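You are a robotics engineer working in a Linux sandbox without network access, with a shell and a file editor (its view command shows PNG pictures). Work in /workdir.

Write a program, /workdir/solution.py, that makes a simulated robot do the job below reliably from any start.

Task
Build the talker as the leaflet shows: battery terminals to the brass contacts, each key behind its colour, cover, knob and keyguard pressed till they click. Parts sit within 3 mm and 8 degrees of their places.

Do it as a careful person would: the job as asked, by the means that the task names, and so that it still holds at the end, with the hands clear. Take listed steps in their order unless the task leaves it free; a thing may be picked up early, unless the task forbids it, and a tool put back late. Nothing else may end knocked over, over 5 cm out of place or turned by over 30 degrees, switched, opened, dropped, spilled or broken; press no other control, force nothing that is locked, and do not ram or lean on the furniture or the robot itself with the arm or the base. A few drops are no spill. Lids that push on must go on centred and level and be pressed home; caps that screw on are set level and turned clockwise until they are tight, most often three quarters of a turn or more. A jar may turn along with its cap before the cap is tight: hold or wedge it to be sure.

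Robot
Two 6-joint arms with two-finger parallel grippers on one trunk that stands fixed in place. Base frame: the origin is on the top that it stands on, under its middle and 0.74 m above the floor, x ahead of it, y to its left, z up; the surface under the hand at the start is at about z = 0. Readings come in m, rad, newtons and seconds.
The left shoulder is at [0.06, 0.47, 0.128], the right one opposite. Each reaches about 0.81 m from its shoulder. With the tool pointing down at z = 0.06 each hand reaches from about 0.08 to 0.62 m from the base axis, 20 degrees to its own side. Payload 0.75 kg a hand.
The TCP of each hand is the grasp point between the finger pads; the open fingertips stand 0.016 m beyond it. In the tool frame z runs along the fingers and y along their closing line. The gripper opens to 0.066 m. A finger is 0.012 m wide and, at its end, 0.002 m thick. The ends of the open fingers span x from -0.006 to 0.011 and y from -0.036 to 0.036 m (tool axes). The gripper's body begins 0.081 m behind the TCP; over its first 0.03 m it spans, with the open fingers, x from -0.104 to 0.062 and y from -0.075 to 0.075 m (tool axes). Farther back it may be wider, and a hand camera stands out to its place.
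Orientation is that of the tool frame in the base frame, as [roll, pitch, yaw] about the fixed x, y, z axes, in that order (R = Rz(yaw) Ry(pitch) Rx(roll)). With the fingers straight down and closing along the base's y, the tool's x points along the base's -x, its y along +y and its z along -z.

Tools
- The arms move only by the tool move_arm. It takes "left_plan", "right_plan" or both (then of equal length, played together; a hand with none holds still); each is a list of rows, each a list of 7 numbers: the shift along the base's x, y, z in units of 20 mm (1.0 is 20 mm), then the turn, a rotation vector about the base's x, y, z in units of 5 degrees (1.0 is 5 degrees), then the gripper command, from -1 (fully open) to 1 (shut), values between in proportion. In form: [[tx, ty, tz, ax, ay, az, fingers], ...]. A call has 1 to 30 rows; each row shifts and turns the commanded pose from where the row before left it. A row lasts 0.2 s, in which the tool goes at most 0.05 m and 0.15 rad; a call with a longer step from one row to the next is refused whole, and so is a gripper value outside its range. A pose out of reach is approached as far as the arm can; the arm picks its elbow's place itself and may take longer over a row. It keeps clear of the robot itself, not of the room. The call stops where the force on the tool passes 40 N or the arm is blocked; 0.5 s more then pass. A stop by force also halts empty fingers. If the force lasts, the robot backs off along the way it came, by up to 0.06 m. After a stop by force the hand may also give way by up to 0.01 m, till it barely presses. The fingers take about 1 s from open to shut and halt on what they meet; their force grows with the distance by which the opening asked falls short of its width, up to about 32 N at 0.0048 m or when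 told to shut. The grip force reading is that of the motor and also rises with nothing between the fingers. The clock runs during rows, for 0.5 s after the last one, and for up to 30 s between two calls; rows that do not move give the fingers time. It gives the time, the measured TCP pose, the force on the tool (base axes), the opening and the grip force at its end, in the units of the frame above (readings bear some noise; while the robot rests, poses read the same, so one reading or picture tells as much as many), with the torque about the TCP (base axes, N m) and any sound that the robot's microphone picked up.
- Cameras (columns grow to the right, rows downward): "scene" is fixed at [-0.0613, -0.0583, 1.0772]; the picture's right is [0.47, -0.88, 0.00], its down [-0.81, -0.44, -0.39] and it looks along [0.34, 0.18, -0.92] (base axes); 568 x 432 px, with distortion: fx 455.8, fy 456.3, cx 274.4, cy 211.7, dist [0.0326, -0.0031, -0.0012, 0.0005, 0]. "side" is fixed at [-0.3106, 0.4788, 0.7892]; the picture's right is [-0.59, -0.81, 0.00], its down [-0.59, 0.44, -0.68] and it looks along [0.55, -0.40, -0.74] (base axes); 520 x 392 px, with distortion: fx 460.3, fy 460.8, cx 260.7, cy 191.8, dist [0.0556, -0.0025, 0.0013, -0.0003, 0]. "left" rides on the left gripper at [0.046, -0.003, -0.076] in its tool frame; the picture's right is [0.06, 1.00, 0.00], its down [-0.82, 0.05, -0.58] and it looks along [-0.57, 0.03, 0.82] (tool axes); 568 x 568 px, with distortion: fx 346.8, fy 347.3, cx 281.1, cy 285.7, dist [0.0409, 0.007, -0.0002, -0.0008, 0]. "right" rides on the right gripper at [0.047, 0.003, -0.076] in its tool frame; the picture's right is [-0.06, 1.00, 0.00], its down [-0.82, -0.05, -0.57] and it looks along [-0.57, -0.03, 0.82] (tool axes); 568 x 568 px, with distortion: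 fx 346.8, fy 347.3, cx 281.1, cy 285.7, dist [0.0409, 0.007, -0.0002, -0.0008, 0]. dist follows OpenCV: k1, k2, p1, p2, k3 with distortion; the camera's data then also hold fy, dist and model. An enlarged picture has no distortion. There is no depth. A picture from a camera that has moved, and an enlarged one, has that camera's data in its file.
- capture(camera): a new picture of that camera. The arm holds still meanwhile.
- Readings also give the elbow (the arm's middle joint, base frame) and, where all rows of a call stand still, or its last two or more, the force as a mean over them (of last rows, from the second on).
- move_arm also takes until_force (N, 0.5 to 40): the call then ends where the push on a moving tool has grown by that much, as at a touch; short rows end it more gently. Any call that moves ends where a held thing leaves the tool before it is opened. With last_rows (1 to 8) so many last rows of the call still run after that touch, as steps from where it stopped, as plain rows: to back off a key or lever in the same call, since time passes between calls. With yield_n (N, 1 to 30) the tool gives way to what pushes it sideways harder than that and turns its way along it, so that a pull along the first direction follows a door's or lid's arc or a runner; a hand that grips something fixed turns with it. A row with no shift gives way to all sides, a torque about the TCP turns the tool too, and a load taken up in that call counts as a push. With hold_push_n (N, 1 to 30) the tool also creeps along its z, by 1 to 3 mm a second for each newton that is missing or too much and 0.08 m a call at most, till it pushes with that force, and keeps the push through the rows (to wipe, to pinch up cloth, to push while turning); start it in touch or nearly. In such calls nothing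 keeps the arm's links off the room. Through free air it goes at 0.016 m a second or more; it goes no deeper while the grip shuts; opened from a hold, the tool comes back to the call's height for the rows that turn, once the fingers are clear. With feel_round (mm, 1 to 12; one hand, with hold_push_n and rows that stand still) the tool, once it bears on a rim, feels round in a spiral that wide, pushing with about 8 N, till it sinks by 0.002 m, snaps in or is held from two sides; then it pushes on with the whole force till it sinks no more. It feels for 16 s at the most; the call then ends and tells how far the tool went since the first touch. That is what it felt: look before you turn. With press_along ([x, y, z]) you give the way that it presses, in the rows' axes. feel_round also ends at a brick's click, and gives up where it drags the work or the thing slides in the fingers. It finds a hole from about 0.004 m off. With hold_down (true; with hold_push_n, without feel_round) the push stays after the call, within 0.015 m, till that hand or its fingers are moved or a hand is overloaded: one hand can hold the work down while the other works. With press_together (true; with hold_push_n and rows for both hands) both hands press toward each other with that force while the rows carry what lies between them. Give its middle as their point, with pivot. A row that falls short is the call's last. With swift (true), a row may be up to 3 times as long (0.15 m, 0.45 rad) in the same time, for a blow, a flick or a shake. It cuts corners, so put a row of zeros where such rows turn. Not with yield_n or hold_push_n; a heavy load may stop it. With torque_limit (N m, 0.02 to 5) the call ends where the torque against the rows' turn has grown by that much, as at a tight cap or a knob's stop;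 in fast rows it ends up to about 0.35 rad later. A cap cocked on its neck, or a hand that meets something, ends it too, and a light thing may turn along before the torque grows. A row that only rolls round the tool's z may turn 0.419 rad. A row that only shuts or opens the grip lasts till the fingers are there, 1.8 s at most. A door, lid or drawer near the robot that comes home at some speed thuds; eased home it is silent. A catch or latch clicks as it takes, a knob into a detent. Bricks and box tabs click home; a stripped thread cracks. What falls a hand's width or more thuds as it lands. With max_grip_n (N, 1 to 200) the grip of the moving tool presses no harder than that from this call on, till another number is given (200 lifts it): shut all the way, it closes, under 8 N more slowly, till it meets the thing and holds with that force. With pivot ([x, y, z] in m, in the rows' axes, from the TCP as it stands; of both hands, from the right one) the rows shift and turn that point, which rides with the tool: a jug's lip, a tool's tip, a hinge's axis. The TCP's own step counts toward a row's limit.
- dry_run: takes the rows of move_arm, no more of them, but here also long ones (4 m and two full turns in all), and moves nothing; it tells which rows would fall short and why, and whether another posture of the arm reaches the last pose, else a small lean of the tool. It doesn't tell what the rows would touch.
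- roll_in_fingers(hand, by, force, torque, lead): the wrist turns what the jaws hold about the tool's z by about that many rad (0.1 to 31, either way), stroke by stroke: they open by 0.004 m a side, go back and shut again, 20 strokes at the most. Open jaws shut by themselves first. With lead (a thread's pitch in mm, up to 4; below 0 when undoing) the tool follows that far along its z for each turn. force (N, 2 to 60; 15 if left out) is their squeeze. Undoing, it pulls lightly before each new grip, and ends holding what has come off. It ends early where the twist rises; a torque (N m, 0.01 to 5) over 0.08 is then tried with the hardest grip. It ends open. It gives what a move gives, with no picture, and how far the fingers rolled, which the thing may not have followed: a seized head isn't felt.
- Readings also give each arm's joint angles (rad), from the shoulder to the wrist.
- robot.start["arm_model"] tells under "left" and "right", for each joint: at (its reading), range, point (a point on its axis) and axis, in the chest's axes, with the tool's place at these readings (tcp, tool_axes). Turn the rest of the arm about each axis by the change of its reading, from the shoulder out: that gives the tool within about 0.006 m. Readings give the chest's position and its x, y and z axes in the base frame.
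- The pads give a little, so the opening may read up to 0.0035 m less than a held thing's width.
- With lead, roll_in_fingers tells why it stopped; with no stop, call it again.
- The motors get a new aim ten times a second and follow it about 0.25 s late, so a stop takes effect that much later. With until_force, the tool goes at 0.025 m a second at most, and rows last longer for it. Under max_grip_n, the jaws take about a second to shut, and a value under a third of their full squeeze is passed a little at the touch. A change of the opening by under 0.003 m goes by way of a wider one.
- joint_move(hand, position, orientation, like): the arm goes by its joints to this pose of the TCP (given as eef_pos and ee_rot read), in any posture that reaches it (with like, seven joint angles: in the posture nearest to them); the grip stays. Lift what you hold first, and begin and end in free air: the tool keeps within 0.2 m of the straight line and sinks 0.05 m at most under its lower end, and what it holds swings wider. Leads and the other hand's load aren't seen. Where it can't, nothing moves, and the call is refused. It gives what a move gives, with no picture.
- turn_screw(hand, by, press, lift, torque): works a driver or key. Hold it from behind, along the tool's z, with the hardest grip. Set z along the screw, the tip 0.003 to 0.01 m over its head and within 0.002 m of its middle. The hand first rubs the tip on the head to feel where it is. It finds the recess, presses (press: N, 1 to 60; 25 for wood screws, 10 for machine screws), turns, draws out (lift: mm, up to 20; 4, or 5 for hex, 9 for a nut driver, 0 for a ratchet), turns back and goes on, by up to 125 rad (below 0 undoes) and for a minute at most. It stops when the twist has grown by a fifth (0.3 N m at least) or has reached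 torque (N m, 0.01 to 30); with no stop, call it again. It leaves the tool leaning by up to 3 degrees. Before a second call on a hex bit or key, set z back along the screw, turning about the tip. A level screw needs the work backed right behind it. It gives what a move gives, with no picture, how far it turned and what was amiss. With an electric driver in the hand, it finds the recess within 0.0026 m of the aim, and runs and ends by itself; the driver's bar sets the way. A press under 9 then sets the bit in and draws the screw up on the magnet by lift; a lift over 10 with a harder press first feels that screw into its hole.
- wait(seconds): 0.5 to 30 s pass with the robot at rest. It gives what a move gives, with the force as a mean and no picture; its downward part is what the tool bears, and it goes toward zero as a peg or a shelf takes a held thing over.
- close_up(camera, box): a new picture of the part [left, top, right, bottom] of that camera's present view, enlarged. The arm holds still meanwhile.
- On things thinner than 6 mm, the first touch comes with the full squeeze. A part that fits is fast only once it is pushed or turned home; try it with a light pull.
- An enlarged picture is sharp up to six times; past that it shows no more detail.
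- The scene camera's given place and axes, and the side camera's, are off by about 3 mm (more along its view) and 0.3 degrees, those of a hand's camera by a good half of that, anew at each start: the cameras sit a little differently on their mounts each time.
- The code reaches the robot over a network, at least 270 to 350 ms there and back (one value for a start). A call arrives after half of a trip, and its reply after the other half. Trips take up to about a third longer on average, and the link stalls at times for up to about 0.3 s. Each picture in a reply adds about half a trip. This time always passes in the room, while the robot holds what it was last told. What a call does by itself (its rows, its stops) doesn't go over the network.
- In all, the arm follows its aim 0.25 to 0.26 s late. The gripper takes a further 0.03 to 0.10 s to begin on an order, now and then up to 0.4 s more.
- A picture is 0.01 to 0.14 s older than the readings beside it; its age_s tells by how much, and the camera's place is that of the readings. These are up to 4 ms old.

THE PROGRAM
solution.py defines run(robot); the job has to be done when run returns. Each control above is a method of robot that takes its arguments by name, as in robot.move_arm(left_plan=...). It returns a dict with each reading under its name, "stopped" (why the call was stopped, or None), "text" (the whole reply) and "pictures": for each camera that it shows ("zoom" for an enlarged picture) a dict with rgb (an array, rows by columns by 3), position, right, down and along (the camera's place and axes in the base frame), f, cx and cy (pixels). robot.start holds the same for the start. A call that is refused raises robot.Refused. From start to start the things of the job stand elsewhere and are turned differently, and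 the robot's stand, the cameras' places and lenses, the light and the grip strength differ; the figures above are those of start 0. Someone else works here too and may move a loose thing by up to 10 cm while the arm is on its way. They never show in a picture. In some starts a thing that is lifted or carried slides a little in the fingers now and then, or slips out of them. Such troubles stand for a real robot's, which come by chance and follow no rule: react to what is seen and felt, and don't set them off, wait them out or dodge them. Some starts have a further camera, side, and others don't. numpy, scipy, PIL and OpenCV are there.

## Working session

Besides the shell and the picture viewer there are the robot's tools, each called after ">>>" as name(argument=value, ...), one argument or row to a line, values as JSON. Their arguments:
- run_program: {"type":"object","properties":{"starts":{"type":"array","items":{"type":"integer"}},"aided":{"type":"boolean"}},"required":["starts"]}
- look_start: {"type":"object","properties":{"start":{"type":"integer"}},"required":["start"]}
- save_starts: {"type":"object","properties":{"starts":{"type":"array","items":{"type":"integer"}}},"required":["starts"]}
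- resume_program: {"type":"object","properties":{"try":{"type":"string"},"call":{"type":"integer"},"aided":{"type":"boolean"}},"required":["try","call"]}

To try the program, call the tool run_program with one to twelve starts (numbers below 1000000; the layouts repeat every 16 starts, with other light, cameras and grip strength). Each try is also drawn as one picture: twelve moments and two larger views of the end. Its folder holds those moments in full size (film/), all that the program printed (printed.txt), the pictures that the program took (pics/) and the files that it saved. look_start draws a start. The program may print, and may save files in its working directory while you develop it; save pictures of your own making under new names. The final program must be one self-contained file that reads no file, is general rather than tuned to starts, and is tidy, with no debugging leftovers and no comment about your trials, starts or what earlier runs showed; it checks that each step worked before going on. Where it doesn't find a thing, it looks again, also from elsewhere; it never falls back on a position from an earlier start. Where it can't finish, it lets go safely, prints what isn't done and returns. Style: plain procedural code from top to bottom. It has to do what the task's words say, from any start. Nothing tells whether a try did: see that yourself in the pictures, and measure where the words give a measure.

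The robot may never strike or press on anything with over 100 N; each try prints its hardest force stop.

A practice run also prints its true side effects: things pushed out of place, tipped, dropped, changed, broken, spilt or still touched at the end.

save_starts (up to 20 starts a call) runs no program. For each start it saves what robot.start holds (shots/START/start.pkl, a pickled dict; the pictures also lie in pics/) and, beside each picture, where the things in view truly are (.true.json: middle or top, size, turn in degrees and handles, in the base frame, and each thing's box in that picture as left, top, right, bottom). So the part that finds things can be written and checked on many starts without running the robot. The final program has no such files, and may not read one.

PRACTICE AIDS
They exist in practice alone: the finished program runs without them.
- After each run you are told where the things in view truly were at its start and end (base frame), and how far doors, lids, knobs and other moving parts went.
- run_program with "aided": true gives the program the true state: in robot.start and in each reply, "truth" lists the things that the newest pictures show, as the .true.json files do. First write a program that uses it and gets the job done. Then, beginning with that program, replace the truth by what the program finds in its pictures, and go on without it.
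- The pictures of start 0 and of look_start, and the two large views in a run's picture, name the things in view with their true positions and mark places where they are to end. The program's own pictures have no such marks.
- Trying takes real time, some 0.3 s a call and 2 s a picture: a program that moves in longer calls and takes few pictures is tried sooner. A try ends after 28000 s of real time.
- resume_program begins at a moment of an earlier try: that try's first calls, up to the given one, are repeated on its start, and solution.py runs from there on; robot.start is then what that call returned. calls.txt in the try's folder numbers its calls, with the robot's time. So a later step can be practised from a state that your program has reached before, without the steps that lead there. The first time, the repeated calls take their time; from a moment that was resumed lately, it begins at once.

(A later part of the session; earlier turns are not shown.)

```bash
cd /workdir && cat src/f_looking.py
```

```text
# ---------------------------------------------------------------- looking with the hands' cameras

LOOSE = np.array([8 * MM, 8 * MM, 0.2 * MM, 0.05 * DEG, 0.05 * DEG, 8 * DEG])
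SEATED = np.array([1.5 * MM, 1.5 * MM, 1.5 * MM, DEG, DEG, 3 * DEG])
SETTLED = np.array([0.2 * MM, 0.2 * MM, 0.2 * MM, 0.05 * DEG, 0.05 * DEG, 0.05 * DEG])
# The way from a hand's camera to the middle of the part of its view that the fingers leave free.
GAZE = np.array([-np.sin(16 * DEG), 0, np.cos(16 * DEG)])
FAR_STATIONS = ((0, -8, 0.33), (0, -28, 0.36), (70, -12, 0.3), (-70, -12, 0.3), (0, 30, 0.3))
NEAR_STATIONS = ((0, -20, 0.2), (60, -15, 0.2), (-60, -15, 0.2), (0, -35, 0.23), (130, -15, 0.2), (-130, -15, 0.2))


def look(job, arm):
    view = make_view(job["robot"].capture(camera=arm["hand"])["pictures"][arm["hand"]])
    note_reading(arm, view["pose"] @ inverse(arm["given mount"]), arm["angles"])
    view["pose"] = arm["tool"] @ arm["mount"]
    return view


def in_the_way(job, arm, thing):
    """What may hide a thing from an arm's camera, or lie behind it."""
    near = [body for body in bodies_of(job, thing) if np.linalg.norm(body[1][:3, 3] - thing["pose"][:3, 3]) < 0.3]
    return near + finger_bodies(arm["tool"], arm["opening"])


def measure_mount(arm, views):
    """Finds how the camera truly sits on the gripper, from where it sees the fingers."""
    ends = [hull((FINGER_END + (0, arm["opening"] / 2 / MM, 0)) * (1, side, 1), BLACK, ((0, 2), (2, 3), (3, 7), (0, 4)))
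            for side in (-1, 1)]
    spread = [2.5 * MM] * 3 + [0.2 * DEG] * 3
    fits = [fit_pose({**view, "pose": arm["given mount"]}, ends, np.eye(4), [], spread, narrowing(20))
            for view in views]
    best = max(fits, key=lambda fit: fit["match"])
    if best["match"] > 0.5:
        arm["mount"] = inverse(best["pose"]) @ arm["given mount"]
    return best


def move_thing(job, thing, pose):
    """Notes a thing's new pose; the base takes along what is fitted to it."""
    for part in job["things"]:
        if thing is job["base"] and part["fitted"]:
            part["pose"] = pose @ inverse(thing["pose"]) @ part["pose"]
    thing["pose"] = pose


def sight(job, arm, view, thing, freedom, least=0.55):
    """Finds a resting thing near its place in a hand's view, and corrects both its pose and the arm's errors.

    `freedom` is how far the thing may lie from where it was thought to be.
    """
    kind, pose, others = KINDS[thing["name"]], thing["pose"], in_the_way(job, arm, thing)
    rates = -lever(pose[:3, 3] - arm["tool"][:3, 3]) @ true_tool(arm["chain"], arm["angles"], arm["errors"])[2]
    ray = np.r_[pose[:3, 3] - view["pose"][:3, 3], 0, 0, 0]
    flaw = 0.4 * MM / kind["size"][:2].min()
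    blur = np.diag([0.15 * MM] * 3 + [flaw] * 2 + [0.05 * DEG]) ** 2 + np.outer(ray, ray) * flaw ** 2
    spread = rates @ arm["doubt"] @ rates.T + np.diag(freedom ** 2) + blur
    reach = min(2.5 * np.sqrt(max(spread[0, 0], spread[1, 1])) * view["f"] / np.linalg.norm(ray), 56)
    start = pose
    if reach > 14:
        turns = np.arange(-2, 3) * min(freedom[5] / 2 + 2 * DEG, 5 * DEG) if kind["symmetry"] else (0,)
        start = search_pose(view, kind["solids"], [pose @ flat_pose(0, 0, 0, turn) for turn in turns], others, reach, 4)
    fit = fit_pose(view, kind["solids"], start, others, spread, narrowing(16, kind["roughness"]), pose)
    job["fit"] = fit
    if fit["match"] < least or fit["count"] < 25:
        return False
    weight = np.linalg.inv(spread)
    miss, gain = gap(pose, fit["pose"]), arm["doubt"] @ rates.T @ weight
    arm["errors"] = arm["errors"] + gain @ miss
    arm["doubt"] = arm["doubt"] - gain @ (spread - fit["variance"]) @ gain.T
    move_thing(job, thing, nudged(pose, np.where(freedom > SETTLED, freedom ** 2, 0) * (weight @ miss)))
    locate_tool(arm)
    view["pose"] = arm["tool"] @ arm["mount"]
    return True


def sight_held(job, arm, view):
    """Measures how the held part sits between the fingers. Tells whether it could be made out."""
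    thing, axes = arm["held"], np.kron(np.eye(2), arm["tool"][:3, :3])
    kind, others, best = KINDS[thing["name"]], in_the_way(job, arm, thing), {"match": 0.0}
    axes = lever(thing["pose"][:3, 3] - carry(arm["tool"], PAD)) @ axes
    for slide, widest in ((MM, 5), (3 * MM, 12), (6 * MM, 20)):
        spread = axes @ np.diag([slide, 0.6 * MM, slide, 0.4 * DEG, 12 * slide, 0.7 * DEG]) ** 2 @ axes.T
        start = thing["pose"]
        if slide > 5 * MM:
            start = search_pose(view, kind["solids"], [raised(start, -drop * MM) for drop in (0, 4, 8)], others, 40, 3)
        fit = fit_pose(view, kind["solids"], start, others, spread, narrowing(widest, kind["roughness"]), thing["pose"])
        if fit["match"] > best["match"] + 0.08 and fit["count"] >= 20:
            best = fit
        if best["match"] > 0.88:
            break
    job["fit"] = best if best["match"] else fit
    if best["match"] > 0.5:
        arm["hold"] = inverse(arm["tool"]) @ best["pose"]
        locate_tool(arm)
    return best["match"] > 0.5


def viewing_pose(job, arm, point, yaw, pitch, distance):
    """The tool's pose from which its camera looks at a point, or None where there is no such pose."""
    tool = pointing_down(yaw, pitch)
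    tool[:3, 3] = point - carry(tool, arm["mount"][:3, 3] + distance * GAZE)
    angles = posture_for(arm, tool)
    free = angles is not None and room_along(job, arm, [angles]) > 35 * MM
    return tool if free and lowest_point(arm, tool) > 70 * MM else None


def bearing_of(arm, point):
    return np.arctan2(point[1] - arm["shoulder"][1], point[0] - arm["shoulder"][0])


def views_of(job, arm, point, stations):
    """Takes the arm to each station that it can reach, and yields the view of the point from there.

    A station is the turn from the arm's own bearing and the pitch, both in degrees, and the distance.
    """
    for turn, pitch, distance in stations:
        pose = viewing_pose(job, arm, point, bearing_of(arm, point) + turn * DEG, pitch * DEG, distance)
        if pose is not None:
            call_up(job, arm)
            if not arm["held"]:
                arm["asked opening"] = FULL_OPENING
            travel(job, arm, pose)
            yield look(job, arm)


def sight_base(job, arm, view):
    """Finds the base in a hand's view, also after it has been pushed a little."""
    return sight(job, arm, view, job["base"], SETTLED, 0.6) or sight(job, arm, view, job["base"], LOOSE, 0.65)


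def refind_base(job, arm):
    """Looks from farther off for a base that is no longer where it was."""
    base = job["base"]
    for view in views_of(job, arm, base["pose"][:3, 3], FAR_STATIONS):
        last, options = base["pose"], []
        for turn in np.arange(-40, 41, 5) * DEG:
            move_thing(job, base, last @ flat_pose(0, 0, 0, turn))
            edges = visible_edges(view, KINDS["base"]["solids"], base["pose"], bodies_of(job, base))
            score, shift = best_shift(view, edges, base["pose"], 140, 4)
            moved = on_level(view, to_pixels(view, last[:3, 3]) + shift, 0.0)
            options.append((score, flat_pose(*moved, yaw_of(base["pose"]))))
        for _, pose in sorted(options, key=lambda option: -option[0])[:3]:
            move_thing(job, base, pose)
            if sight(job, arm, view, base, LOOSE, 0.4) and sight(job, arm, view, base, LOOSE, 0.65):
                return
        move_thing(job, base, last)
    raise RuntimeError("the base cannot be made out")


def calibrate(job, arm):
    """Learns how an arm differs from its readings by looking at the base in several postures."""
    stations = ((0, -18, 0.3), (0, -40, 0.38), (-55, -10, 0.24), (55, -10, 0.24), (-25, -25, 0.3), (25, -25, 0.3))
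    seen = 0
    for view in views_of(job, arm, job["base"]["pose"][:3, 3], stations):
        if not sight_base(job, arm, view):
            refind_base(job, arm)
            continue
        job["labels"] = job["labels"] or read_labels(job, view)
        seen += 1
        if seen == 4:
            return
    if not seen:
        raise RuntimeError(f"the {arm['hand']} hand's camera does not make out the base")


def read_labels(job, view):
    """The colours of the labels in front of the three keys' places, if the view shows all three."""
    balance(view)
    labels = []
    for y in KEY_PLACES:
        spots = [(LABEL_ROW + dx, y + dy, FLOOR) for dx in (-6, 0, 6) for dy in range(-24, 25, 4)]
        tints = tints_of(sample(view["colours"], to_pixels(view, carry(job["base"]["pose"], np.array([spots]) * MM))))
        labels += [name for name in KEY_COLOURS if tints[name].mean() > 0.3]
    if sorted(labels) != sorted(KEY_COLOURS):
        return None
    KINDS["base"]["solids"] = base_solids(labels)
    return labels


# ---------------------------------------------------------------- surveying the table

WANTED = {"base": 1, "leaflet": 1, "blue key": 1, "green key": 1, "red key": 1, "keyguard": 1, "cover": 1,
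          "speaker": 1, "switch": 3, "knob": 1, "battery": 1}


def named(job, name):
    return [thing for thing in job["things"] if thing["name"] == name]


def missing(job):
    return [name for name, count in WANTED.items() if len(named(job, name)) < count]


def fixed_view(job, camera, zoom=3):
    picture = job["robot"].start["pictures"][camera]
    rows, columns = (np.linspace(0, size, zoom + 1).astype(int).tolist() for size in np.shape(picture["rgb"])[:2])
    tiles = [job["robot"].close_up(camera=camera, box=[left, top, right, bottom])["pictures"]["zoom"]
             for top, bottom in zip(rows, rows[1:]) for left, right in zip(columns, columns[1:])]
    return join_tiles(picture, tiles, zoom)


def collect(job, view, hiding=(), slack=1.0):
    """Adds the missing things that a view shows."""
    for name in missing(job):
        area = TABLE
        if name == "leaflet" and named(job, "base"):
            area = named(job, "base")[0]["pose"][:2, 3] + np.array([[0.05, -0.25], [0.38, 0.25]])
        standing = bodies_of(job) + job["robot bodies"]
        for fit in find_things(view, name, standing + list(hiding), area, 9 if KINDS[name]["tint"] == "black" else 4, slack):
            free = distance_to(bodies_of(job) + job["robot bodies"], fit["pose"][None, :3, 3] + 4 * MM * UP)[0] > 6 * MM
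            likely = fit["match"] > 0.6 and fit["colour"] > 0.45 and fit["match"] + fit["colour"] > 1.38
            if free and likely and name in missing(job):
                pose = flat_pose(*fit["pose"][:2, 3], 0, yaw_of(fit["pose"]))
                job["things"].append({"name": name, "pose": pose, "sense": fit["sense"], "fitted": False})


def nearest_arm(job, point):
    return min(job["arms"], key=lambda arm: np.linalg.norm(arm["shoulder"][:2] - point[:2]))


def search_from_hand(job, arm, point, stations):
    for view in views_of(job, arm, point, stations):
        slack = 1.5 if arm["errors"].any() else 10.0
        collect(job, view, finger_bodies(arm["tool"], arm["opening"]), slack)
        return


def search_table(job, needed):
    """Looks till the needed things are found: with the fixed cameras, then all over the table with the hands'."""
    for camera in ("scene", "side"):
        if set(needed) & set(missing(job)) and camera in job["robot"].start["pictures"]:
            for arm in job["arms"]:
                park(job, arm)
            collect(job, fixed_view(job, camera))
    for side in (1, -1):
        for x, y in ((0.32, 0.06), (0.12, 0.12), (0.14, 0.28), (0.3, 0.42), (0.5, 0.4), (0.38, 0.24), (0.52, 0.14)):
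            if set(needed) & set(missing(job)):
                point = np.array([x, side * y, 0])
                search_from_hand(job, nearest_arm(job, point), point, FAR_STATIONS)
    lacking = sorted(set(needed) & set(missing(job)))
    if lacking:
        raise RuntimeError("not found: " + ", ".join(lacking))


def refind(job, arm, thing):
    """Forgets where a part was thought to be and looks for it, first around that place."""
    job["things"] = [other for other in job["things"] if other is not thing]
    search_from_hand(job, arm, thing["pose"][:3, 3] * (1, 1, 0), FAR_STATIONS)
    search_table(job, [thing["name"]])


def make_job(robot):
    arms = [make_arm(robot.start, hand) for hand in ("left", "right")]
    post = [cylinder((0, 0), 92, (0, 35), BLACK), cylinder((0, 0), 44, (0, 700), BLACK)]
    foot = [cylinder((0, 0), 205, (0, 12), BLACK), cylinder((0, 0), 115, (0, 170), BLACK)]
    bodies = [(post, np.eye(4))] + [(foot, flat_pose(*arm["shoulder"][:2])) for arm in arms]
    return {"robot": robot, "arms": arms, "robot bodies": bodies, "things": [], "base": None, "labels": None,
            "clicks": 0}
```

```bash
cd /workdir && cat src/g_planning.py src/h_steps.py dev.py sm.sh lg.sh mk.sh ed.py
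```

```text
# ---------------------------------------------------------------- choosing grasps

PITCHES = (0, -10, 10, -20, 20, -30, 30)


def grasp_on(kind, yaw, pitch):
    """The tool's pose in the frame of a part that it holds."""
    return make_pose((0, 0, kind["tips"] + 5 * MM)) @ pointing_down(yaw, pitch) @ make_pose(-PAD)


def approach_opening(kind):
    return min(kind["width"] + 14 * MM, FULL_OPENING)


def awkwardness(job, arm, tool, opening, bodies):
    """How badly a pose of the tool suits the arm and the room around it; infinite where it will not do."""
    fingers, body = gripper_points(tool, opening)
    finger_room = distance_to(bodies, fingers).min()
    body_room = min(distance_to(bodies, body).min(), body[:, 2].min())
    if finger_room < MM or body_room < 12 * MM:
        return np.inf
    postures = [posture_for(arm, raised(tool, lift)) for lift in (0, CARRY_HEIGHT + 25 * MM - tool[2, 3])]
    if postures[0] is None or postures[1] is None:
        return np.inf
    strains = [(8 * MM - finger_room) / (4 * MM), (35 * MM - body_room) / (12 * MM), (1.0 - postures[0][2]) / 0.2,
               (postures[0][2] - 2.4) / 0.25, abs(postures[0][5]) / 3.5, abs(postures[0][3]) / 0.8]
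    return (np.maximum(strains, 0) ** 2).sum()


def grasp_costs(job, arm, thing, pose, pitch, spare=()):
    """The awkwardness of holding a part at this pose, for each way round that the fingers can take it."""
    kind = KINDS[thing["name"]]
    yaws = np.arange(0, 359 * DEG, min(kind["symmetry"], np.pi) or 15 * DEG)
    if np.linalg.norm(pose[:2, 3] - arm["shoulder"][:2]) > arm["length"] + 0.2 * abs(np.sin(pitch)):
        return yaws, np.full(len(yaws), np.inf)
    bodies = [body for body in bodies_of(job, thing, *spare) + job["robot bodies"]
              if distance_to([body], pose[None, :3, 3] + 0.08 * UP)[0] < 0.22]
    tools = [pose @ grasp_on(kind, yaw, pitch) for yaw in yaws]
    return yaws, np.array([awkwardness(job, arm, tool, approach_opening(kind), bodies) for tool in tools])


def plan_carry(job, thing, start, end, spare=()):
    """The easiest way for one hand to take a part from one pose to another, or to one that looks the same."""
    kind, best = KINDS[thing["name"]], {"cost": np.inf}
    for pitch in np.array(PITCHES) * DEG:
        leaning = (pitch / (17 * DEG)) ** 2
        for arm in job["arms"] if leaning < best["cost"] else ():
            yaws, taking = grasp_costs(job, arm, thing, start, pitch)
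            if taking.min() + leaning >= best["cost"]:
                continue
            costs = leaning + taking[:, None] + grasp_costs(job, arm, thing, end, pitch, spare)[1]
            if kind["symmetry"] > np.pi:
                costs[~np.eye(len(yaws), dtype=bool)] = np.inf
            first, second = np.unravel_index(costs.argmin(), costs.shape)
            if costs.min() < best["cost"]:
                best = {"cost": costs.min(), "arm": arm, "grasp": grasp_on(kind, yaws[first], pitch),
                        "turn": flat_pose(0, 0, 0, yaws[second] - yaws[first])}
    return best


# ---------------------------------------------------------------- taking, seating and pressing

def check_terminals(job, thing):
    """Looks at the battery from its side to learn which end its terminals are at. Tells whether it is there."""
    point = thing["pose"][:3, 3]
    arm = nearest_arm(job, point)
    turn = wrap(yaw_of(thing["pose"]) + np.pi / 2 - bearing_of(arm, point), np.pi) / DEG
    stations = [(turn + aside, pitch, 0.2) for aside in (0, 35, -35, 180) for pitch in (-22, -8)]
    for view in views_of(job, arm, point, stations):
        if not sight(job, arm, view, thing, LOOSE, 0.4):
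            return False
        sense = right_way_round(view, KINDS["battery"], thing["pose"], in_the_way(job, arm, thing))
        if abs(sense) > 0.3:
            thing["pose"] = thing["pose"] @ flat_pose(0, 0, 0, np.pi if sense < 0 else 0)
            return True
    return thing["sense"] > 0.3


def holds(arm):
    return arm["held"] is not None and arm["opening"] > 0.6 * KINDS[arm["held"]["name"]]["width"]


def let_go(job, arm, opening, overshoot=0.0):
    """Opens the fingers, takes back a command that bears down, and lifts the hand clear."""
    arm["held"], arm["asked opening"] = None, min(opening, FULL_OPENING)
    eased = arm["angles"] + np.linalg.pinv(forward(arm["chain"], arm["angles"])[1])[:, 2] * 0.5 * overshoot
    play(job, arm, [eased], still=3)
    rise(job, arm)


def pick(job, arm, thing, grasp):
    """Takes a part up. Tells whether the hand holds it."""
    kind = KINDS[thing["name"]]
    call_up(job, arm)
    arm["asked opening"] = FULL_OPENING
    travel(job, arm, raised(thing["pose"] @ grasp, CARRY_HEIGHT - kind["tips"]))
    if not sight(job, arm, look(job, arm), thing, LOOSE):
        return False
    arm["asked opening"] = approach_opening(kind)
    come_to(job, arm, raised(thing["pose"] @ grasp, 24 * MM), 4 * MM)
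    if not sight(job, arm, look(job, arm), thing, LOOSE / 2):
        return False
    come_to(job, arm, thing["pose"] @ grasp, 1.3 * MM)
    set_opening(job, arm, 0.0)
    if abs(arm["opening"] + 1.2 * MM - kind["width"]) > 3.2 * MM:
        let_go(job, arm, max(arm["opening"], kind["width"]) + 12 * MM)
        return False
    arm["held"], arm["hold"] = thing, inverse(arm["tool"]) @ thing["pose"]
    arm["hold"][1, 3] = 0
    rise(job, arm)
    if holds(arm):
        sight_held(job, arm, look(job, arm))
    return holds(arm)


def lower_in(job, arm, goal, till_click):
    """Lowers the load along the upright line through the goal, till it is there, clicks or is stuck.

    Gives how far above the goal the tool has stopped, and how far the command has run on beyond it.
    """
    clicks, overshoot, height = job["clicks"], 0.0, gap(goal, arm["tool"])[2]
    for _ in range(12):
        step = 4 * MM if overshoot > 2 * MM else np.clip(height + 1.5 * MM, 3 * MM, 9 * MM)
        if not creep(job, arm, raised(goal, height - step)):
            return gap(goal, arm["tool"])[2], 0.0
        sunk, height = height - gap(goal, arm["tool"])[2], gap(goal, arm["tool"])[2]
        overshoot = max(0.0, overshoot + step - sunk - MM)
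        pressing = till_click and height < 5 * MM
        if job["clicks"] > clicks or height < (-4 * MM if till_click else MM):
            break
        if overshoot > (20 * MM if pressing else 9 * MM) or arm["force"][2] > (30 if pressing else 16):
            break
    return height, overshoot


def insert(job, arm, seat):
    """Carries the held part to its seat on the base and lowers it in. Tells whether it went in."""
    kind, base, clicks = KINDS[arm["held"]["name"]], job["base"], job["clicks"]
    # Straight above its seat the keyguard would hide the whole base.
    aside = flat_pose(45 * MM if kind is KINDS["keyguard"] else 0, 0, CARRY_HEIGHT - seat[2, 3])
    for _ in range(3):
        travel(job, arm, base["pose"] @ aside @ seat @ inverse(arm["hold"]))
        if not holds(arm):
            return False
        view = look(job, arm)
        sight_held(job, arm, view)
        if sight_base(job, arm, view):
            break
        refind_base(job, arm)
    if aside[0, 3]:
        come_to(job, arm, raised(base["pose"] @ seat @ inverse(arm["hold"]), aside[2, 3] - 10 * MM), 3 * MM)
    come_to(job, arm, raised(base["pose"] @ seat @ inverse(arm["hold"]), kind["entry"] + 10 * MM), 2.5 * MM)
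    for shift in ((0, 0), (0, 0), (1, 0), (-1, 0), (0, 1), (0, -1)):
        if not holds(arm):
            return False
        view = look(job, arm)
        sight_held(job, arm, view)
        sight_base(job, arm, view)
        goal = base["pose"] @ flat_pose(*np.array(shift) * 1.2 * MM) @ seat @ inverse(arm["hold"])
        come_to(job, arm, raised(goal, kind["entry"] + 3.5 * MM), 0.8 * MM)
        height, overshoot = lower_in(job, arm, goal, kind["snaps"])
        LOG('SET', arm["held"]["name"], round(height * 1000, 1), round(overshoot * 1000, 1), job["clicks"] - clicks)
        if job["clicks"] > clicks or height < 3 * MM or not holds(arm):
            let_go(job, arm, kind["width"] + 8 * MM, overshoot)
            return True
        come_to(job, arm, raised(goal, kind["entry"] + 9 * MM), 2.5 * MM)
    raise RuntimeError(f"the {arm['held']['name']} does not go in")


def is_seated(job, arm, thing, seat):
    """Looks whether a part sits in its place on the base."""
    thing["pose"], thing["fitted"], looks = job["base"]["pose"] @ seat, True, 0
    for view in views_of(job, arm, thing["pose"][:3, 3], NEAR_STATIONS):
        if sight_base(job, arm, view) and sight(job, arm, view, thing, SEATED, 0.5):
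            miss = gap(job["base"]["pose"] @ seat, thing["pose"])
            LOG('SEATED', thing["name"], show(miss))
            if np.linalg.norm(miss[:3]) < 2.5 * MM and np.linalg.norm(miss[3:]) < 5 * DEG:
                return True
        thing["pose"], looks = job["base"]["pose"] @ seat, looks + 1
        if looks == 3:
            break
    thing["fitted"] = False
    return False


def fit_part(job, name, seat):
    """Takes a part of that name to its seat and makes sure that it sits there."""
    for _ in range(6):
        search_table(job, [name])
        loose = [thing for thing in named(job, name) if not thing["fitted"]]
        if name == "battery" and not check_terminals(job, loose[0]):
            refind(job, nearest_arm(job, loose[0]["pose"][:3, 3]), loose[0])
            continue
        spare = named(job, "cover") if name == "keyguard" else ()
        plans = [plan_carry(job, thing, thing["pose"], job["base"]["pose"] @ seat, spare) for thing in loose]
        plan, thing = min(zip(plans, loose), key=lambda option: option[0]["cost"])
        if plan["cost"] == np.inf:
            raise RuntimeError(f"no hand can take the {name} to its place")
        arm, clicks = plan["arm"], job["clicks"]
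        LOG('PLAN', name, round(plan["cost"], 2), arm["hand"], 180 - round(tilt_of(plan["grasp"]) / DEG))
        if pick(job, arm, thing, plan["grasp"]) and insert(job, arm, seat @ plan["turn"]):
            if is_seated(job, arm, thing, seat @ plan["turn"]) or True:
                thing["fitted"] = True
                return
        arm["held"] = None
        refind(job, arm, thing)
    raise RuntimeError(f"the {name} could not be fitted")


# ---------------------------------------------------------------- the job

def seat_at(x, y, z=FLOOR, yaw=0):
    return flat_pose(x * MM, y * MM, z * MM, yaw * DEG)


def leaflet_steps(labels):
    """Each part with its pose on the base, in the leaflet's order."""
    steps = [("battery", seat_at(BACK_ROW, BATTERY_Y + 1.7, yaw=-90)), ("speaker", seat_at(BACK_ROW, SPEAKER_Y)),
             ("cover", seat_at(BACK_ROW, 0, yaw=-90)), ("knob", seat_at(BACK_ROW, SHAFT_Y, 45))]
    steps += [("switch", seat_at(FRONT_ROW, y)) for y in sorted(KEY_PLACES)]
    steps += [(f"{label} key", seat_at(FRONT_ROW, y, 28)) for label, y in zip(labels, KEY_PLACES)]
    return steps + [("keyguard", seat_at(FRONT_ROW, 0, yaw=-90))]


def run(robot):
    job = make_job(robot)
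    for arm in sorted(job["arms"], key=lambda arm: -abs(arm["tool"][1, 3])):
        park(job, arm)
        measure_mount(arm, [make_view(robot.start["pictures"][arm["hand"]]), look(job, arm)])
    search_table(job, ["base"])
    job["base"] = named(job, "base")[0]
    for arm in job["arms"][::-1]:
        calibrate(job, arm)
    LOG('labels', job["labels"], missing(job))
    for name, seat in leaflet_steps(job["labels"]):
        fit_part(job, name, seat)
    for arm in job["arms"]:
        park(job, arm)


# ---- development hooks
import pickle, time as _time, traceback
np.set_printoptions(precision=1, suppress=True, linewidth=200, floatmode='fixed')
VIEWS = []
_LOGF = []
_T0 = _time.time()
def LOG(*a):
    if not _LOGF: _LOGF.append(open('log.txt', 'w'))
    print(*a, file=_LOGF[0], flush=True)
def show(g): return np.r_[g[:3] * 1000, g[3:] / DEG]
class _Spy:
    def __init__(self, r): self.r, self.n, self.start, self.Refused, self.last, self.truth = r, 0, r.start, r.Refused, None, None
    def __getattr__(self, k):
        f = getattr(self.r, k)
        def g(**kw):
            out = f(**kw); self.n += 1; self.last = out
            if out.get('truth'): self.truth = out['truth']
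            extra = [l for l in out['text'].split('\n') if not l.startswith(('left_', 'right_', 'time_s', 'chest', 'left joints', 'right joints', 'taken', 'stops so far', 'stopped'))]
            if (extra and k not in ('dry_run', 'close_up')) or out.get('stopped'): LOG('   !!', self.n, k, out.get('stopped'), extra)
            return out
        return g
def _wrap(name, after):
    f = globals().get(name)
    if f is None: return
    def g(*a, **k):
        pre = after(None, None, *a, **k); out = f(*a, **k); after(pre or True, out, *a, **k); return out
    globals()[name] = g
def _creep(pre, out, job, arm, goal, *a, **k):
    if pre is None: return [show(gap(arm['tool'], goal))[2]]
    MOVES[-1]['goal'] = joint_angles(arm['chain'], goal, arm['angles'], arm['errors'])
    LOG('   creep', job['robot'].n, f'dz {pre[0]:.1f} z {arm["tool"][2,3]*1000:.1f} miss', show(gap(arm['tool'], goal)), 'F', arm['force'])
def _travel(pre, out, job, arm, goal, *a, **k):
    if pre: LOG(' travel', job['robot'].n, arm['hand'], goal[:3, 3] * 1000, 'miss', show(gap(arm['tool'], goal)), 'q', arm['angles'], f't {_time.time()-_T0:.0f}')
def _record(job, arm, view, thing, mode, before, ok):
    f = job.get('fit')
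    if 'id' not in view:
        view['id'] = job['robot'].n; view['u8'] = np.clip(view['image'] + .5, 0, 255).astype(np.uint8)
    VIEWS.append(dict(id=view['id'], image=view['u8'], f=view['f'], centre=view['centre'], pose=view['pose'], name=thing['name'], mode=mode, ok=ok, match=f['match'],
        fit=view['pose'] @ inverse(before) @ f['pose'], thing=thing['pose'], tool=arm['tool'], opening=arm['opening'], hand=arm['hand'], angles=arm['angles'],
        others=[(t['name'], t['pose']) for t in job['things'] if t is not thing], truth=job['robot'].truth))
    return f
def _sight(pre, out, job, arm, view, thing, *a, **k):
    if pre is None: return arm['tool'], thing['pose'], view['pose']
    f = _record(job, arm, view, thing, 'rest', pre[2], out)
    LOG('  sight', view['id'], thing['name'], out, f"m {f['match']:.2f} n {f['count']}", 'tool', show(gap(pre[0], arm['tool'])), 'thing', show(gap(pre[1], thing['pose']))[[0, 1, 2, 5]], 'rest', show(gap(thing['pose'], VIEWS[-1]['fit'])))
def _held(pre, out, job, arm, view, *a, **k):
    if pre is None: return arm['hold'], view['pose']
    f = _record(job, arm, view, arm['held'], 'held', pre[1], out)
    LOG('  held', view['id'], arm['held']['name'], out, f"m {f['match']:.2f} n {f['count']}", show(gap(pre[0], inverse(arm['tool']) @ f['pose'])), f"open {arm['opening']*1000:.1f}")
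MOVES = []
def _play(pre, out, job, arm, course, *a, **k):
    if pre is None: return [arm['angles'], arm['strain']]
    MOVES.append(dict(n=job['robot'].n, hand=arm['hand'], before=pre[0], strain=pre[1], course=np.array(course), after=arm['angles'], force=arm['force'], t=_time.time() - _T0, sim=job['robot'].last['time_s']))
for _n, _f in (('play', _play), ('creep', _creep), ('travel', _travel), ('sight', _sight), ('sight_held', _held)): _wrap(_n, _f)
_run = run
def run(robot):
    try: _run(_Spy(robot))
    except Exception: LOG(traceback.format_exc()); print(traceback.format_exc()[-600:])
    pickle.dump(VIEWS, open('views.pkl', 'wb')); pickle.dump(MOVES, open('moves.pkl', 'wb')); LOG('END', round(_time.time() - _T0))
for d in /workdir/runs/$1_start$2*; do echo "== $(basename $d)"; bash /workdir/lg.sh $(basename $d) | grep -v "^ creep\|^ travel\|^ sight.* True\|^ held.* True" | sed 's/tool \[.*//;s/move_arm None//;s/(the readings.*//;s/^PLAN/\nP/;s/^SET [a-z ]*/SET /;s/^SEATED [a-z ]*/OK/' | cut -c1-150 | awk '/^$/{print "";next}{printf "%s |",$0} END{print ""}'; done
f=$1; shift; sed 's/  */ /g;s/\[ /[/g;s/-0\.0/0/g;s/\b0\.0\b/0/g' /workdir/runs/$f/log.txt
cd /workdir; cat src/*.py $1 dev.py > solution.py; python3 -c "import solution"; date
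import re,glob
def sub(a,b):
    hits=[f for f in glob.glob('/workdir/src/*.py') if a in open(f).read()]
    assert len(hits)==1,('files',hits,a)
    s=open(hits[0]).read();assert s.count(a)==1,(a,s.count(a));open(hits[0],'w').write(s.replace(a,b))
def redef(name,new):
    for f in glob.glob('/workdir/src/*.py'):
        s=open(f).read();m=re.search(r'^def '+name+r'\(.*?(?=^\n\n|\Z)',s,re.S|re.M)
        if m:
            open(f,'w').write(s[:m.start()]+(new.strip('\n')+'\n'+s[m.end():] if new.strip() else s[m.end()+2:]));return
    assert 0,name
```

```bash
cd /workdir && cat src/c_vision.py src/c_vision2.py
```

```text
# ---------------------------------------------------------------- fitting models to pictures

def make_view(picture):
    """A picture without distortion, with its camera's pose and lens."""
    pose = np.eye(4)
    axes = np.array([picture["right"], picture["down"], picture["along"]], float).T
    pose[:3, :3] = Rotation.from_matrix(axes).as_matrix()
    pose[:3, 3] = picture["position"]
    f, centre = picture["f"], np.array([picture["cx"], picture["cy"]])
    image = np.asarray(picture["rgb"], np.float32)
    if picture.get("dist") is not None:
        lens = np.array([[f, 0, centre[0]], [0, picture.get("fy", f), centre[1]], [0, 0, 1]])
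        plain = np.array([[f, 0, centre[0]], [0, f, centre[1]], [0, 0, 1]])
        maps = cv2.initUndistortRectifyMap(lens, np.array(picture["dist"], float), None, plain,
                                           image.shape[1::-1], cv2.CV_32FC1)
        image = cv2.remap(image, *maps, cv2.INTER_CUBIC, borderMode=cv2.BORDER_REPLICATE)
    return {"image": image, "pose": pose, "f": f, "centre": centre}


def to_pixels(view, points):
    seen = carry(inverse(view["pose"]), points)
    return view["centre"] + view["f"] * seen[..., :2] / np.maximum(seen[..., 2:], 1e-4)


def to_rays(view, pixels):
    flat = (np.asarray(pixels, float) - view["centre"]) / view["f"]
    return unit(np.concatenate([flat, np.ones_like(flat[..., :1])], -1)) @ view["pose"][:3, :3].T


def on_level(view, pixels, height):
    """Where the pixels' rays meet the level plane at that height."""
    rays, eye = to_rays(view, pixels), view["pose"][:3, 3]
    return eye + rays * (height - eye[2]) / np.minimum(rays[..., 2:], -1e-3)


def in_picture(view, pixels, margin=4):
    size = np.array(view["image"].shape[1::-1])
    return ((pixels > margin) & (pixels < size - 1 - margin)).all(-1)


def sample(image, pixels):
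    pixels = np.asarray(pixels, np.float32)
    return cv2.remap(image, pixels[..., 0], pixels[..., 1], cv2.INTER_LINEAR, borderMode=cv2.BORDER_REPLICATE)


def flank_edges(solid, eye):
    """The two lines along which a cylinder's side turns away from the eye."""
    x, y, radius = solid["round"]
    high, low = solid["limits"] * (1, -1)
    offset = eye[:2] - (x, y)
    margin = solid["edges"][0, 9] + 0.7 * MM
    if np.linalg.norm(offset) <= radius or high - low < 2 * margin + MM:
        return np.zeros((0, 10))
    rows = []
    for sign in (-1, 1):
        angle = np.arctan2(offset[1], offset[0]) + sign * np.arccos(radius / np.linalg.norm(offset))
        faces = [f(angle + side) for side in (-0.1, 0.1) for f in (np.cos, np.sin, np.zeros_like)]
        for z in np.arange(low + margin, high - margin, 1.5 * MM):
            rows.append([x + radius * np.cos(angle), y + radius * np.sin(angle), z, *faces, 0])
    return np.array(rows)


def edge_points(solids, eye):
    """A body's edge rows, where each rounded edge appears from the eye, and how crisp it is (0: turned away)."""
    rows = np.concatenate([s["edges"] for s in solids] + [flank_edges(s, eye) for s in solids if s["round"]])
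    corner, first, second, bevel = rows[:, :3], rows[:, 3:6], rows[:, 6:9], rows[:, 9:]
    sight = unit(eye - corner)
    facing = np.stack([(first * sight).sum(1), (second * sight).sum(1)], 1)
    outline = facing.min(1) <= 0
    grazing = unit(first * np.abs(facing[:, 1:]) + second * np.abs(facing[:, :1]))
    points = corner + bevel * (np.where(outline[:, None], grazing, unit(first + second)) - first - second)
    crisp = np.where(outline | (bevel[:, 0] == 0), 1.0, 0.15) * (facing.max(1) > 0)
    return rows, points, crisp


def visible_edges(view, solids, pose, others):
    """The points of a body's edges that the view should show, with the change of colour across them."""
    eye = carry(inverse(pose), view["pose"][:3, 3])
    rows, points, crisp = edge_points(solids, eye)
    keep = (crisp > 0) & in_picture(view, to_pixels(view, carry(pose, points)), 12)
    rows, points, crisp = rows[keep], points[keep], crisp[keep]
    corner, tangents = rows[:, :3], unit(np.cross(rows[:, 3:6], rows[:, 6:9]))
    pixels = to_pixels(view, carry(pose, corner))
    along = to_pixels(view, carry(pose, corner + 0.1 * MM * tangents)) - pixels
    across = unit(along)[:, ::-1] * (1, -1)
    distance = np.linalg.norm(eye - corner, axis=1)
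    beside = np.concatenate([pixels - 1.5 * across, pixels + 1.5 * across, pixels])
    depth, colour = cast_rays([(solids, pose)] + others, view["pose"][:3, 3], to_rays(view, beside))
    depth, colour = depth.reshape(3, -1), colour.reshape(3, -1, 3)
    change = np.nan_to_num(colour[1] - colour[0])
    keep = (depth[2] > distance - 0.4 * MM) & (depth[:2].min(0) > distance * (1 - 8 / view["f"]) - 2 * MM)
    keep &= np.linalg.norm(change, axis=1) > 25
    keep &= np.linalg.norm(along, axis=1) > 0.02 * MM * view["f"] / distance
    in_shadow = (rows[:, 8] < -0.5) & (depth[:2].max(0) < distance + 3 * MM)
    crisp = np.where(in_shadow, 0.2, crisp)
    return {"points": points[keep], "across": across[keep], "change": change[keep], "crisp": crisp[keep]}


def edge_strength(slopes, change):
    """How well measured colour slopes agree with the expected changes of colour."""
    agreeing = (slopes * unit(change)).sum(-1)
    return np.maximum(agreeing, 0) ** 2 / (np.linalg.norm(slopes, axis=-1) + 1e-3)


def find_edges(view, edges, pose, reach):
    """For each edge point: how many pixels off the picture's edge lies, and how strong it is."""
    pixels = to_pixels(view, carry(pose, edges["points"]))
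    steps = np.arange(-reach - 1.5, reach + 1.6, 0.5)
    sideways = edges["across"][:, ::-1] * (1, -1)
    lines = pixels[:, None] + steps[None, :, None] * edges["across"][:, None]
    profile = np.mean([sample(view["image"], lines + k * sideways[:, None]) for k in (-1.5, 0, 1.5)], 0)
    slopes = (profile[:, 4:] + profile[:, 3:-1] - profile[:, 1:-3] - profile[:, :-4]) / 3
    strength, steps = edge_strength(slopes, edges["change"][:, None]), steps[3:-3]
    before, middle, after = strength[:, :-2], strength[:, 1:-1], strength[:, 2:]
    peaks = np.where((middle >= before) & (middle > after), middle, 0)
    rows, best = np.arange(len(pixels)), (peaks / (1 + (steps / reach) ** 2)).argmax(1)
    a, b, c = before[rows, best], middle[rows, best], after[rows, best]
    offsets = steps[best] + 0.25 * np.clip((a - c) / np.minimum(a - 2 * b + c, -1e-6), -1, 1)
    return offsets, peaks[rows, best]


def edge_slopes(view, edges, pose):
    """How many pixels each edge point moves across its edge for a step of the body's pose."""
    places = carry(pose, edges["points"])
    seen = carry(inverse(view["pose"]), places)
    across = edges["across"]
    pull = np.c_[across, -(across * seen[:, :2]).sum(1) / seen[:, 2]] * view["f"] / seen[:, 2:]
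    pull = pull @ view["pose"][:3, :3].T
    return np.c_[pull, np.cross(places - pose[:3, 3], pull)]


def narrowing(widest, roughness=1):
    """How many pixels off the edges are sought, round by round."""
    return [max(reach, 2 * roughness) for reach in (20, 16, 12, 8, 5, 3, 2) if reach <= widest]


def fit_pose(view, solids, pose, others, spread, reaches, expected=None):
    """Moves a body onto its edges in the view. `spread` tells how far it may lie from `expected`.

    Gives the pose, the share of edge points that match, their number and the pose's uncertainty.
    """
    expected = pose if expected is None else expected
    spread = np.asarray(spread, float)
    stiffness = np.diag(spread ** -2) if spread.ndim == 1 else np.linalg.inv(spread)
    for reach in reaches:
        edges = visible_edges(view, solids, pose, others)
        if len(edges["points"]) < 8:
            return {"pose": pose, "match": 0.0, "count": 0, "variance": np.linalg.inv(stiffness)}
        offsets, strength = find_edges(view, edges, pose, reach)
        slopes = edge_slopes(view, edges, pose)
        trust = np.clip(strength / 12, 0, 1) ** 2 * edges["crisp"]
        step, pull = np.zeros(6), stiffness @ gap(pose, expected)
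        for width in np.geomspace(reach, max(0.2 * reach, 0.3 * reaches[-1]), 6):
            weights = trust / (1 + ((offsets - slopes @ step) / width) ** 2) ** 2
            normal = slopes.T @ (slopes * weights[:, None]) + stiffness
            step = np.linalg.solve(normal, slopes.T @ (weights * offsets) + pull)
        pose = nudged(pose, step)
    matched = (np.abs(offsets - slopes @ step) < 0.6 * reaches[-1]) & (strength > 3)
    plain = edges["crisp"] * np.minimum(np.linalg.norm(edges["change"], axis=1) / 100, 1) ** 2
    return {"pose": pose, "match": plain @ matched / plain.sum(), "count": int(matched.sum()),
            "variance": np.linalg.inv(normal)}


def best_shift(view, edges, pose, reach, blur):
    """The shift of a body's picture, up to `reach` pixels, that lays its edges best on those seen."""
    if ("slopes", blur) not in view:
        smooth = cv2.GaussianBlur(view["image"], (0, 0), blur)
        view["slopes", blur] = [cv2.Sobel(smooth, cv2.CV_32F, *order, scale=blur / 8) for order in ((1, 0), (0, 1))]
    chosen = np.flatnonzero(edges["crisp"] > 0.15)
    chosen = chosen[::len(chosen) // 250 + 1]
    if len(chosen) < 6:
        return 0.0, np.zeros(2)
    steps = np.arange(-np.ceil(reach / blur), np.ceil(reach / blur) + 1) * blur
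    shifts = np.stack(np.meshgrid(steps, steps), -1).reshape(-1, 2)
    pixels = to_pixels(view, carry(pose, edges["points"][chosen])) + shifts[:, None]
    across = edges["across"][chosen].astype(np.float32)
    slopes = sum(sample(image, pixels) * across[:, k:k + 1] for k, image in enumerate(view["slopes", blur]))
    strength = edge_strength(slopes, edges["change"][chosen].astype(np.float32)) * in_picture(view, pixels, 0)
    scores = (strength / (strength + 15)).mean(1)
    return scores.max(), shifts[scores.argmax()]


def search_pose(view, solids, guesses, others, reach, blur):
    """Slides each guessed pose over its level and gives the one that suits the view best."""
    best_score, best_pose = -1.0, guesses[0]
    for pose in guesses:
        edges = visible_edges(view, solids, pose, others)
        score, shift = best_shift(view, edges, pose, reach, blur)
        if score > max(best_score, 0):
            middle = carry(pose, edges["points"].mean(0))
            moved = on_level(view, to_pixels(view, middle) + shift, middle[2])
            best_score, best_pose = score, make_pose(moved - middle) @ pose
    return best_pose


# ---------------------------------------------------------------- finding things on the table

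TABLE = np.array([[-0.08, -0.64], [0.76, 0.64]])
CELL = 2 * MM
SEARCH_TURNS = {"base": (-4, 4, 176, 184), "leaflet": (-2, 0, 2), "battery": range(0, 360, 10),
                "cover": (-4, 4, 176, 184), "switch": range(0, 90, 15), "keyguard": (-4, 4)}


def tints_of(colours):
    """Which plain colours these are, once the table's wood reads as WOOD."""
    r, g, b = np.moveaxis(np.asarray(colours) + 4.0, -1, 0)
    light, neutral = (r + g + b) / 3, (b > 0.66 * r) & (b < 1.4 * r) & (g < 1.25 * r)
    return {"red": (r > 1.9 * g) & (r > 1.9 * b), "green": (g > 1.12 * r) & (g > 1.12 * b) & (g > 45),
            "blue": (b > 1.5 * r) & (b > 1.2 * g) & (b > 55), "yellow": (b < 0.42 * g) & (r < 1.6 * g) & (g > 100) & (r > g),
            "black": (light < 68) & (b > 0.56 * r) & (b < 1.5 * r) & (g < 1.3 * r),
            "slate": neutral & (light > 45) & (light < 125), "white": neutral & (light > 125)}


def balance(view):
    """Scales a view's colours so that the table reads as WOOD, and sorts its pixels by tint."""
    if "tints" not in view:
        few = view["image"][::5, ::5].reshape(-1, 3)
        r, g, b = few.T
        wooden = (r > 1.02 * g) & (r < 1.6 * g) & (b > 0.42 * g) & (b < 0.78 * g) & (g > 45)
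        gains = np.array(WOOD) / np.median(few[wooden], 0) if wooden.sum() > 200 else np.ones(3)
        view["colours"] = cv2.GaussianBlur(view["image"], (0, 0), 0.8) * gains.astype(np.float32)
        view["tints"] = tints_of(view["colours"])
    return view["tints"]


def likely_places(view, kind, area, count):
    """The poses in the area at which a patch of the kind's colour and shape lies, the likeliest first."""
    tints, size = balance(view), kind["size"]
    patch = tints[kind["tint"]] | tints["yellow"] if kind is KINDS["switch"] else tints[kind["tint"]]
    margin = size[:2].max() / 2 + 10 * MM
    xs, ys = (np.arange(low - margin, high + margin, CELL) for low, high in area.T)
    grid = np.stack([*np.meshgrid(xs, ys, indexing="ij"), np.full((len(xs), len(ys)), 0.8 * size[2])], -1)
    pixels = to_pixels(view, grid)
    plan = sample(patch.astype(np.float32), pixels) * in_picture(view, pixels)
    steps = np.arange(-int(margin / CELL), int(margin / CELL) + 1) * CELL
    dx, dy = np.meshgrid(steps, steps, indexing="ij")
    yaws = np.arange(0, np.pi, 7.5 * DEG) if size[0] != size[1] else np.zeros(1)
    if kind is KINDS["leaflet"]:
        yaws = np.arange(-135, -44, 3) * DEG
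    scores = []
    for yaw in yaws:
        along, across = dx * np.cos(yaw) + dy * np.sin(yaw), dy * np.cos(yaw) - dx * np.sin(yaw)
        outside = np.maximum(np.abs(along) - size[0] / 2, np.abs(across) - size[1] / 2)
        if len(yaws) == 1:
            outside = np.hypot(along, across) - size[0] / 2
        for x, y, radius in (solid["round"] for solid in kind["solids"] if tuple(solid["colour"]) == HOLLOW):
            outside = np.maximum(outside, radius - np.hypot(along - x, across - y))
        inner, outer = outside < -MM, (outside > 4 * MM) & (outside < 10 * MM)
        if kind is KINDS["leaflet"]:
            outer = outer * (across < 0) * np.where(np.abs(along) > size[0] / 2, 5, 1)
        scores.append(cv2.filter2D(plan, -1, (inner / inner.sum() - outer / outer.sum()).astype(np.float32)))
    turn, scores = np.argmax(scores, 0), np.max(scores, 0)
    scores[~((grid[..., :2] > area[0]) & (grid[..., :2] < area[1])).all(-1)] = 0
    places = []
    while len(places) < count and scores.max() > 0.2:
        at = np.unravel_index(scores.argmax(), scores.shape)
        places.append(flat_pose(*grid[at][:2], 0, yaws[turn[at]]))
        scores[np.linalg.norm(grid - grid[at], axis=-1) < 20 * MM + 0.25 * size[:2].max()] = 0
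    return places


def pixels_around(view, kind, pose):
    """An even spread of pixels over the place that a thing takes in the view."""
    corners = to_pixels(view, carry(pose, np.concatenate([solid["edges"][:, :3] for solid in kind["solids"]])))
    low = np.maximum(corners.min(0) - 6, 3)
    high = np.maximum(np.minimum(corners.max(0) + 6, np.array(view["image"].shape[1::-1]) - 4), low + 1)
    step = max(1.0, np.sqrt(np.prod(high - low) / 9000))
    return np.stack(np.meshgrid(*(np.arange(a, b, step) for a, b in zip(low, high))), -1).reshape(-1, 2)


def expected_colours(view, kind, pose, others, pixels):
    """The colours that these pixels should have, and which of them show the thing itself."""
    eye, rays = view["pose"][:3, 3], to_rays(view, pixels)
    depth, colours = cast_rays([(kind["solids"], pose)], eye, rays)
    hidden = cast_rays(others, eye, rays)[0] < depth
    colours[hidden] = np.nan
    return colours, np.isfinite(depth) & ~hidden


def colour_match(view, kind, pose, others):
    """The share of a thing's upper faces that has the right tint; of several tints, the worst."""
    balance(view)
    pixels = pixels_around(view, kind, pose)
    colours, shown = expected_colours(view, kind, pose, others, pixels)
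    seen, shares = tints_of(sample(view["colours"], pixels[None])[0]), []
    for colour in {tuple(solid["colour"]) for solid in kind["solids"]}:
        chosen = shown & (colours == colour).all(1)
        names = [name for name in (kind["tint"], "yellow") if tints_of(colour)[name] and colour != BRASS]
        if chosen.sum() > 12 and names:
            shares.append(seen[names[0]][chosen].mean() - 4 * (kind is KINDS["knob"]) * seen["yellow"][chosen].mean())
        elif chosen.sum() > 12 and colour == HOLLOW:
            shares.append(min(1.0, 1.5 * (1 - seen["white"][chosen].mean())))
    return min(shares, default=0.0)


def right_way_round(view, kind, pose, others):
    """From -1 to 1: how much better the view suits this pose than the same one turned end for end."""
    balance(view)
    turned = pose @ flat_pose(0, 0, 0, np.pi)
    pixels = np.concatenate([pixels_around(view, kind, p) for p in (pose, turned)])
    options = [expected_colours(view, kind, p, others, pixels)[0] for p in (pose, turned)]
    tint = kind["tint"] if kind is not KINDS["base"] else "red"
    this, other = (tints_of(colours)[tint] for colours in options)
    telling = (this != other) & np.isfinite(options[0] + options[1]).all(1)
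    if not telling.any():
        return 0.0
    seen = tints_of(sample(view["colours"], pixels[None, telling])[0])[tint]
    return (2.0 * (seen == this[telling]) - 1).sum() / (telling.sum() + 15)


def find_things(view, name, others, area=TABLE, count=4, slack=1.0):
    """The things of a kind that stand in an area of the table, the best match first.

    `slack` scales how far the view's own height and tilt may be off.
    """
    kind, found = KINDS[name], []
    spread = np.array([10 * MM, 10 * MM, slack * MM, 0.3 * slack * DEG, 0.3 * slack * DEG, 10 * DEG])
    for place in likely_places(view, kind, area, count):
        scale = view["f"] / np.linalg.norm(place[:3, 3] - view["pose"][:3, 3])
        reach = scale * (6 * MM + 0.08 * kind["size"].max())
        guesses = [place @ flat_pose(0, 0, 0, turn * DEG) for turn in SEARCH_TURNS.get(name, (0,))]
        blur = max(1, round(reach / 8))
        pose = search_pose(view, kind["solids"], guesses, others, reach, blur)
        fit = fit_pose(view, kind["solids"], pose, others, spread, (2 + 3 * blur, 2 + 2 * blur, 2 + blur, 3, 2))
        fit["sense"] = 1.0
        if name in ("battery", "cover") and fit["match"] > 0.3:
            fit["sense"] = right_way_round(view, kind, fit["pose"], others)
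            if fit["sense"] < 0:
                turned = fit["pose"] @ flat_pose(0, 0, 0, np.pi)
                fit = {**fit_pose(view, kind["solids"], turned, others, spread, (4, 3, 2)), "sense": -fit["sense"]}
        fit["colour"] = colour_match(view, kind, fit["pose"], others) if fit["count"] > 12 else 0.0
        found.append(fit)
    return sorted(found, key=lambda fit: -fit["match"] - fit["colour"])


def join_tiles(picture, tiles, zoom):
    """One large view from enlarged parts of a fixed camera's picture, each as bright as the whole."""
    view = make_view(picture)
    image = cv2.resize(view["image"], None, fx=zoom, fy=zoom)
    view.update(f=view["f"] * zoom, centre=(view["centre"] + 0.5) * zoom - 0.5, image=image)
    for tile in tiles:
        scale = view["f"] / tile["f"]
        shift = view["centre"] - scale * np.array([tile["cx"], tile["cy"]])
        laid = cv2.warpAffine(np.asarray(tile["rgb"], np.float32), np.c_[scale * np.eye(2), shift],
                              image.shape[1::-1], borderValue=(np.nan,) * 3)
        shown = np.isfinite(laid).all(-1)
        image[shown] = laid[shown] * np.median((image[shown] + 1) / (laid[shown] + 1), 0)
    return view
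```

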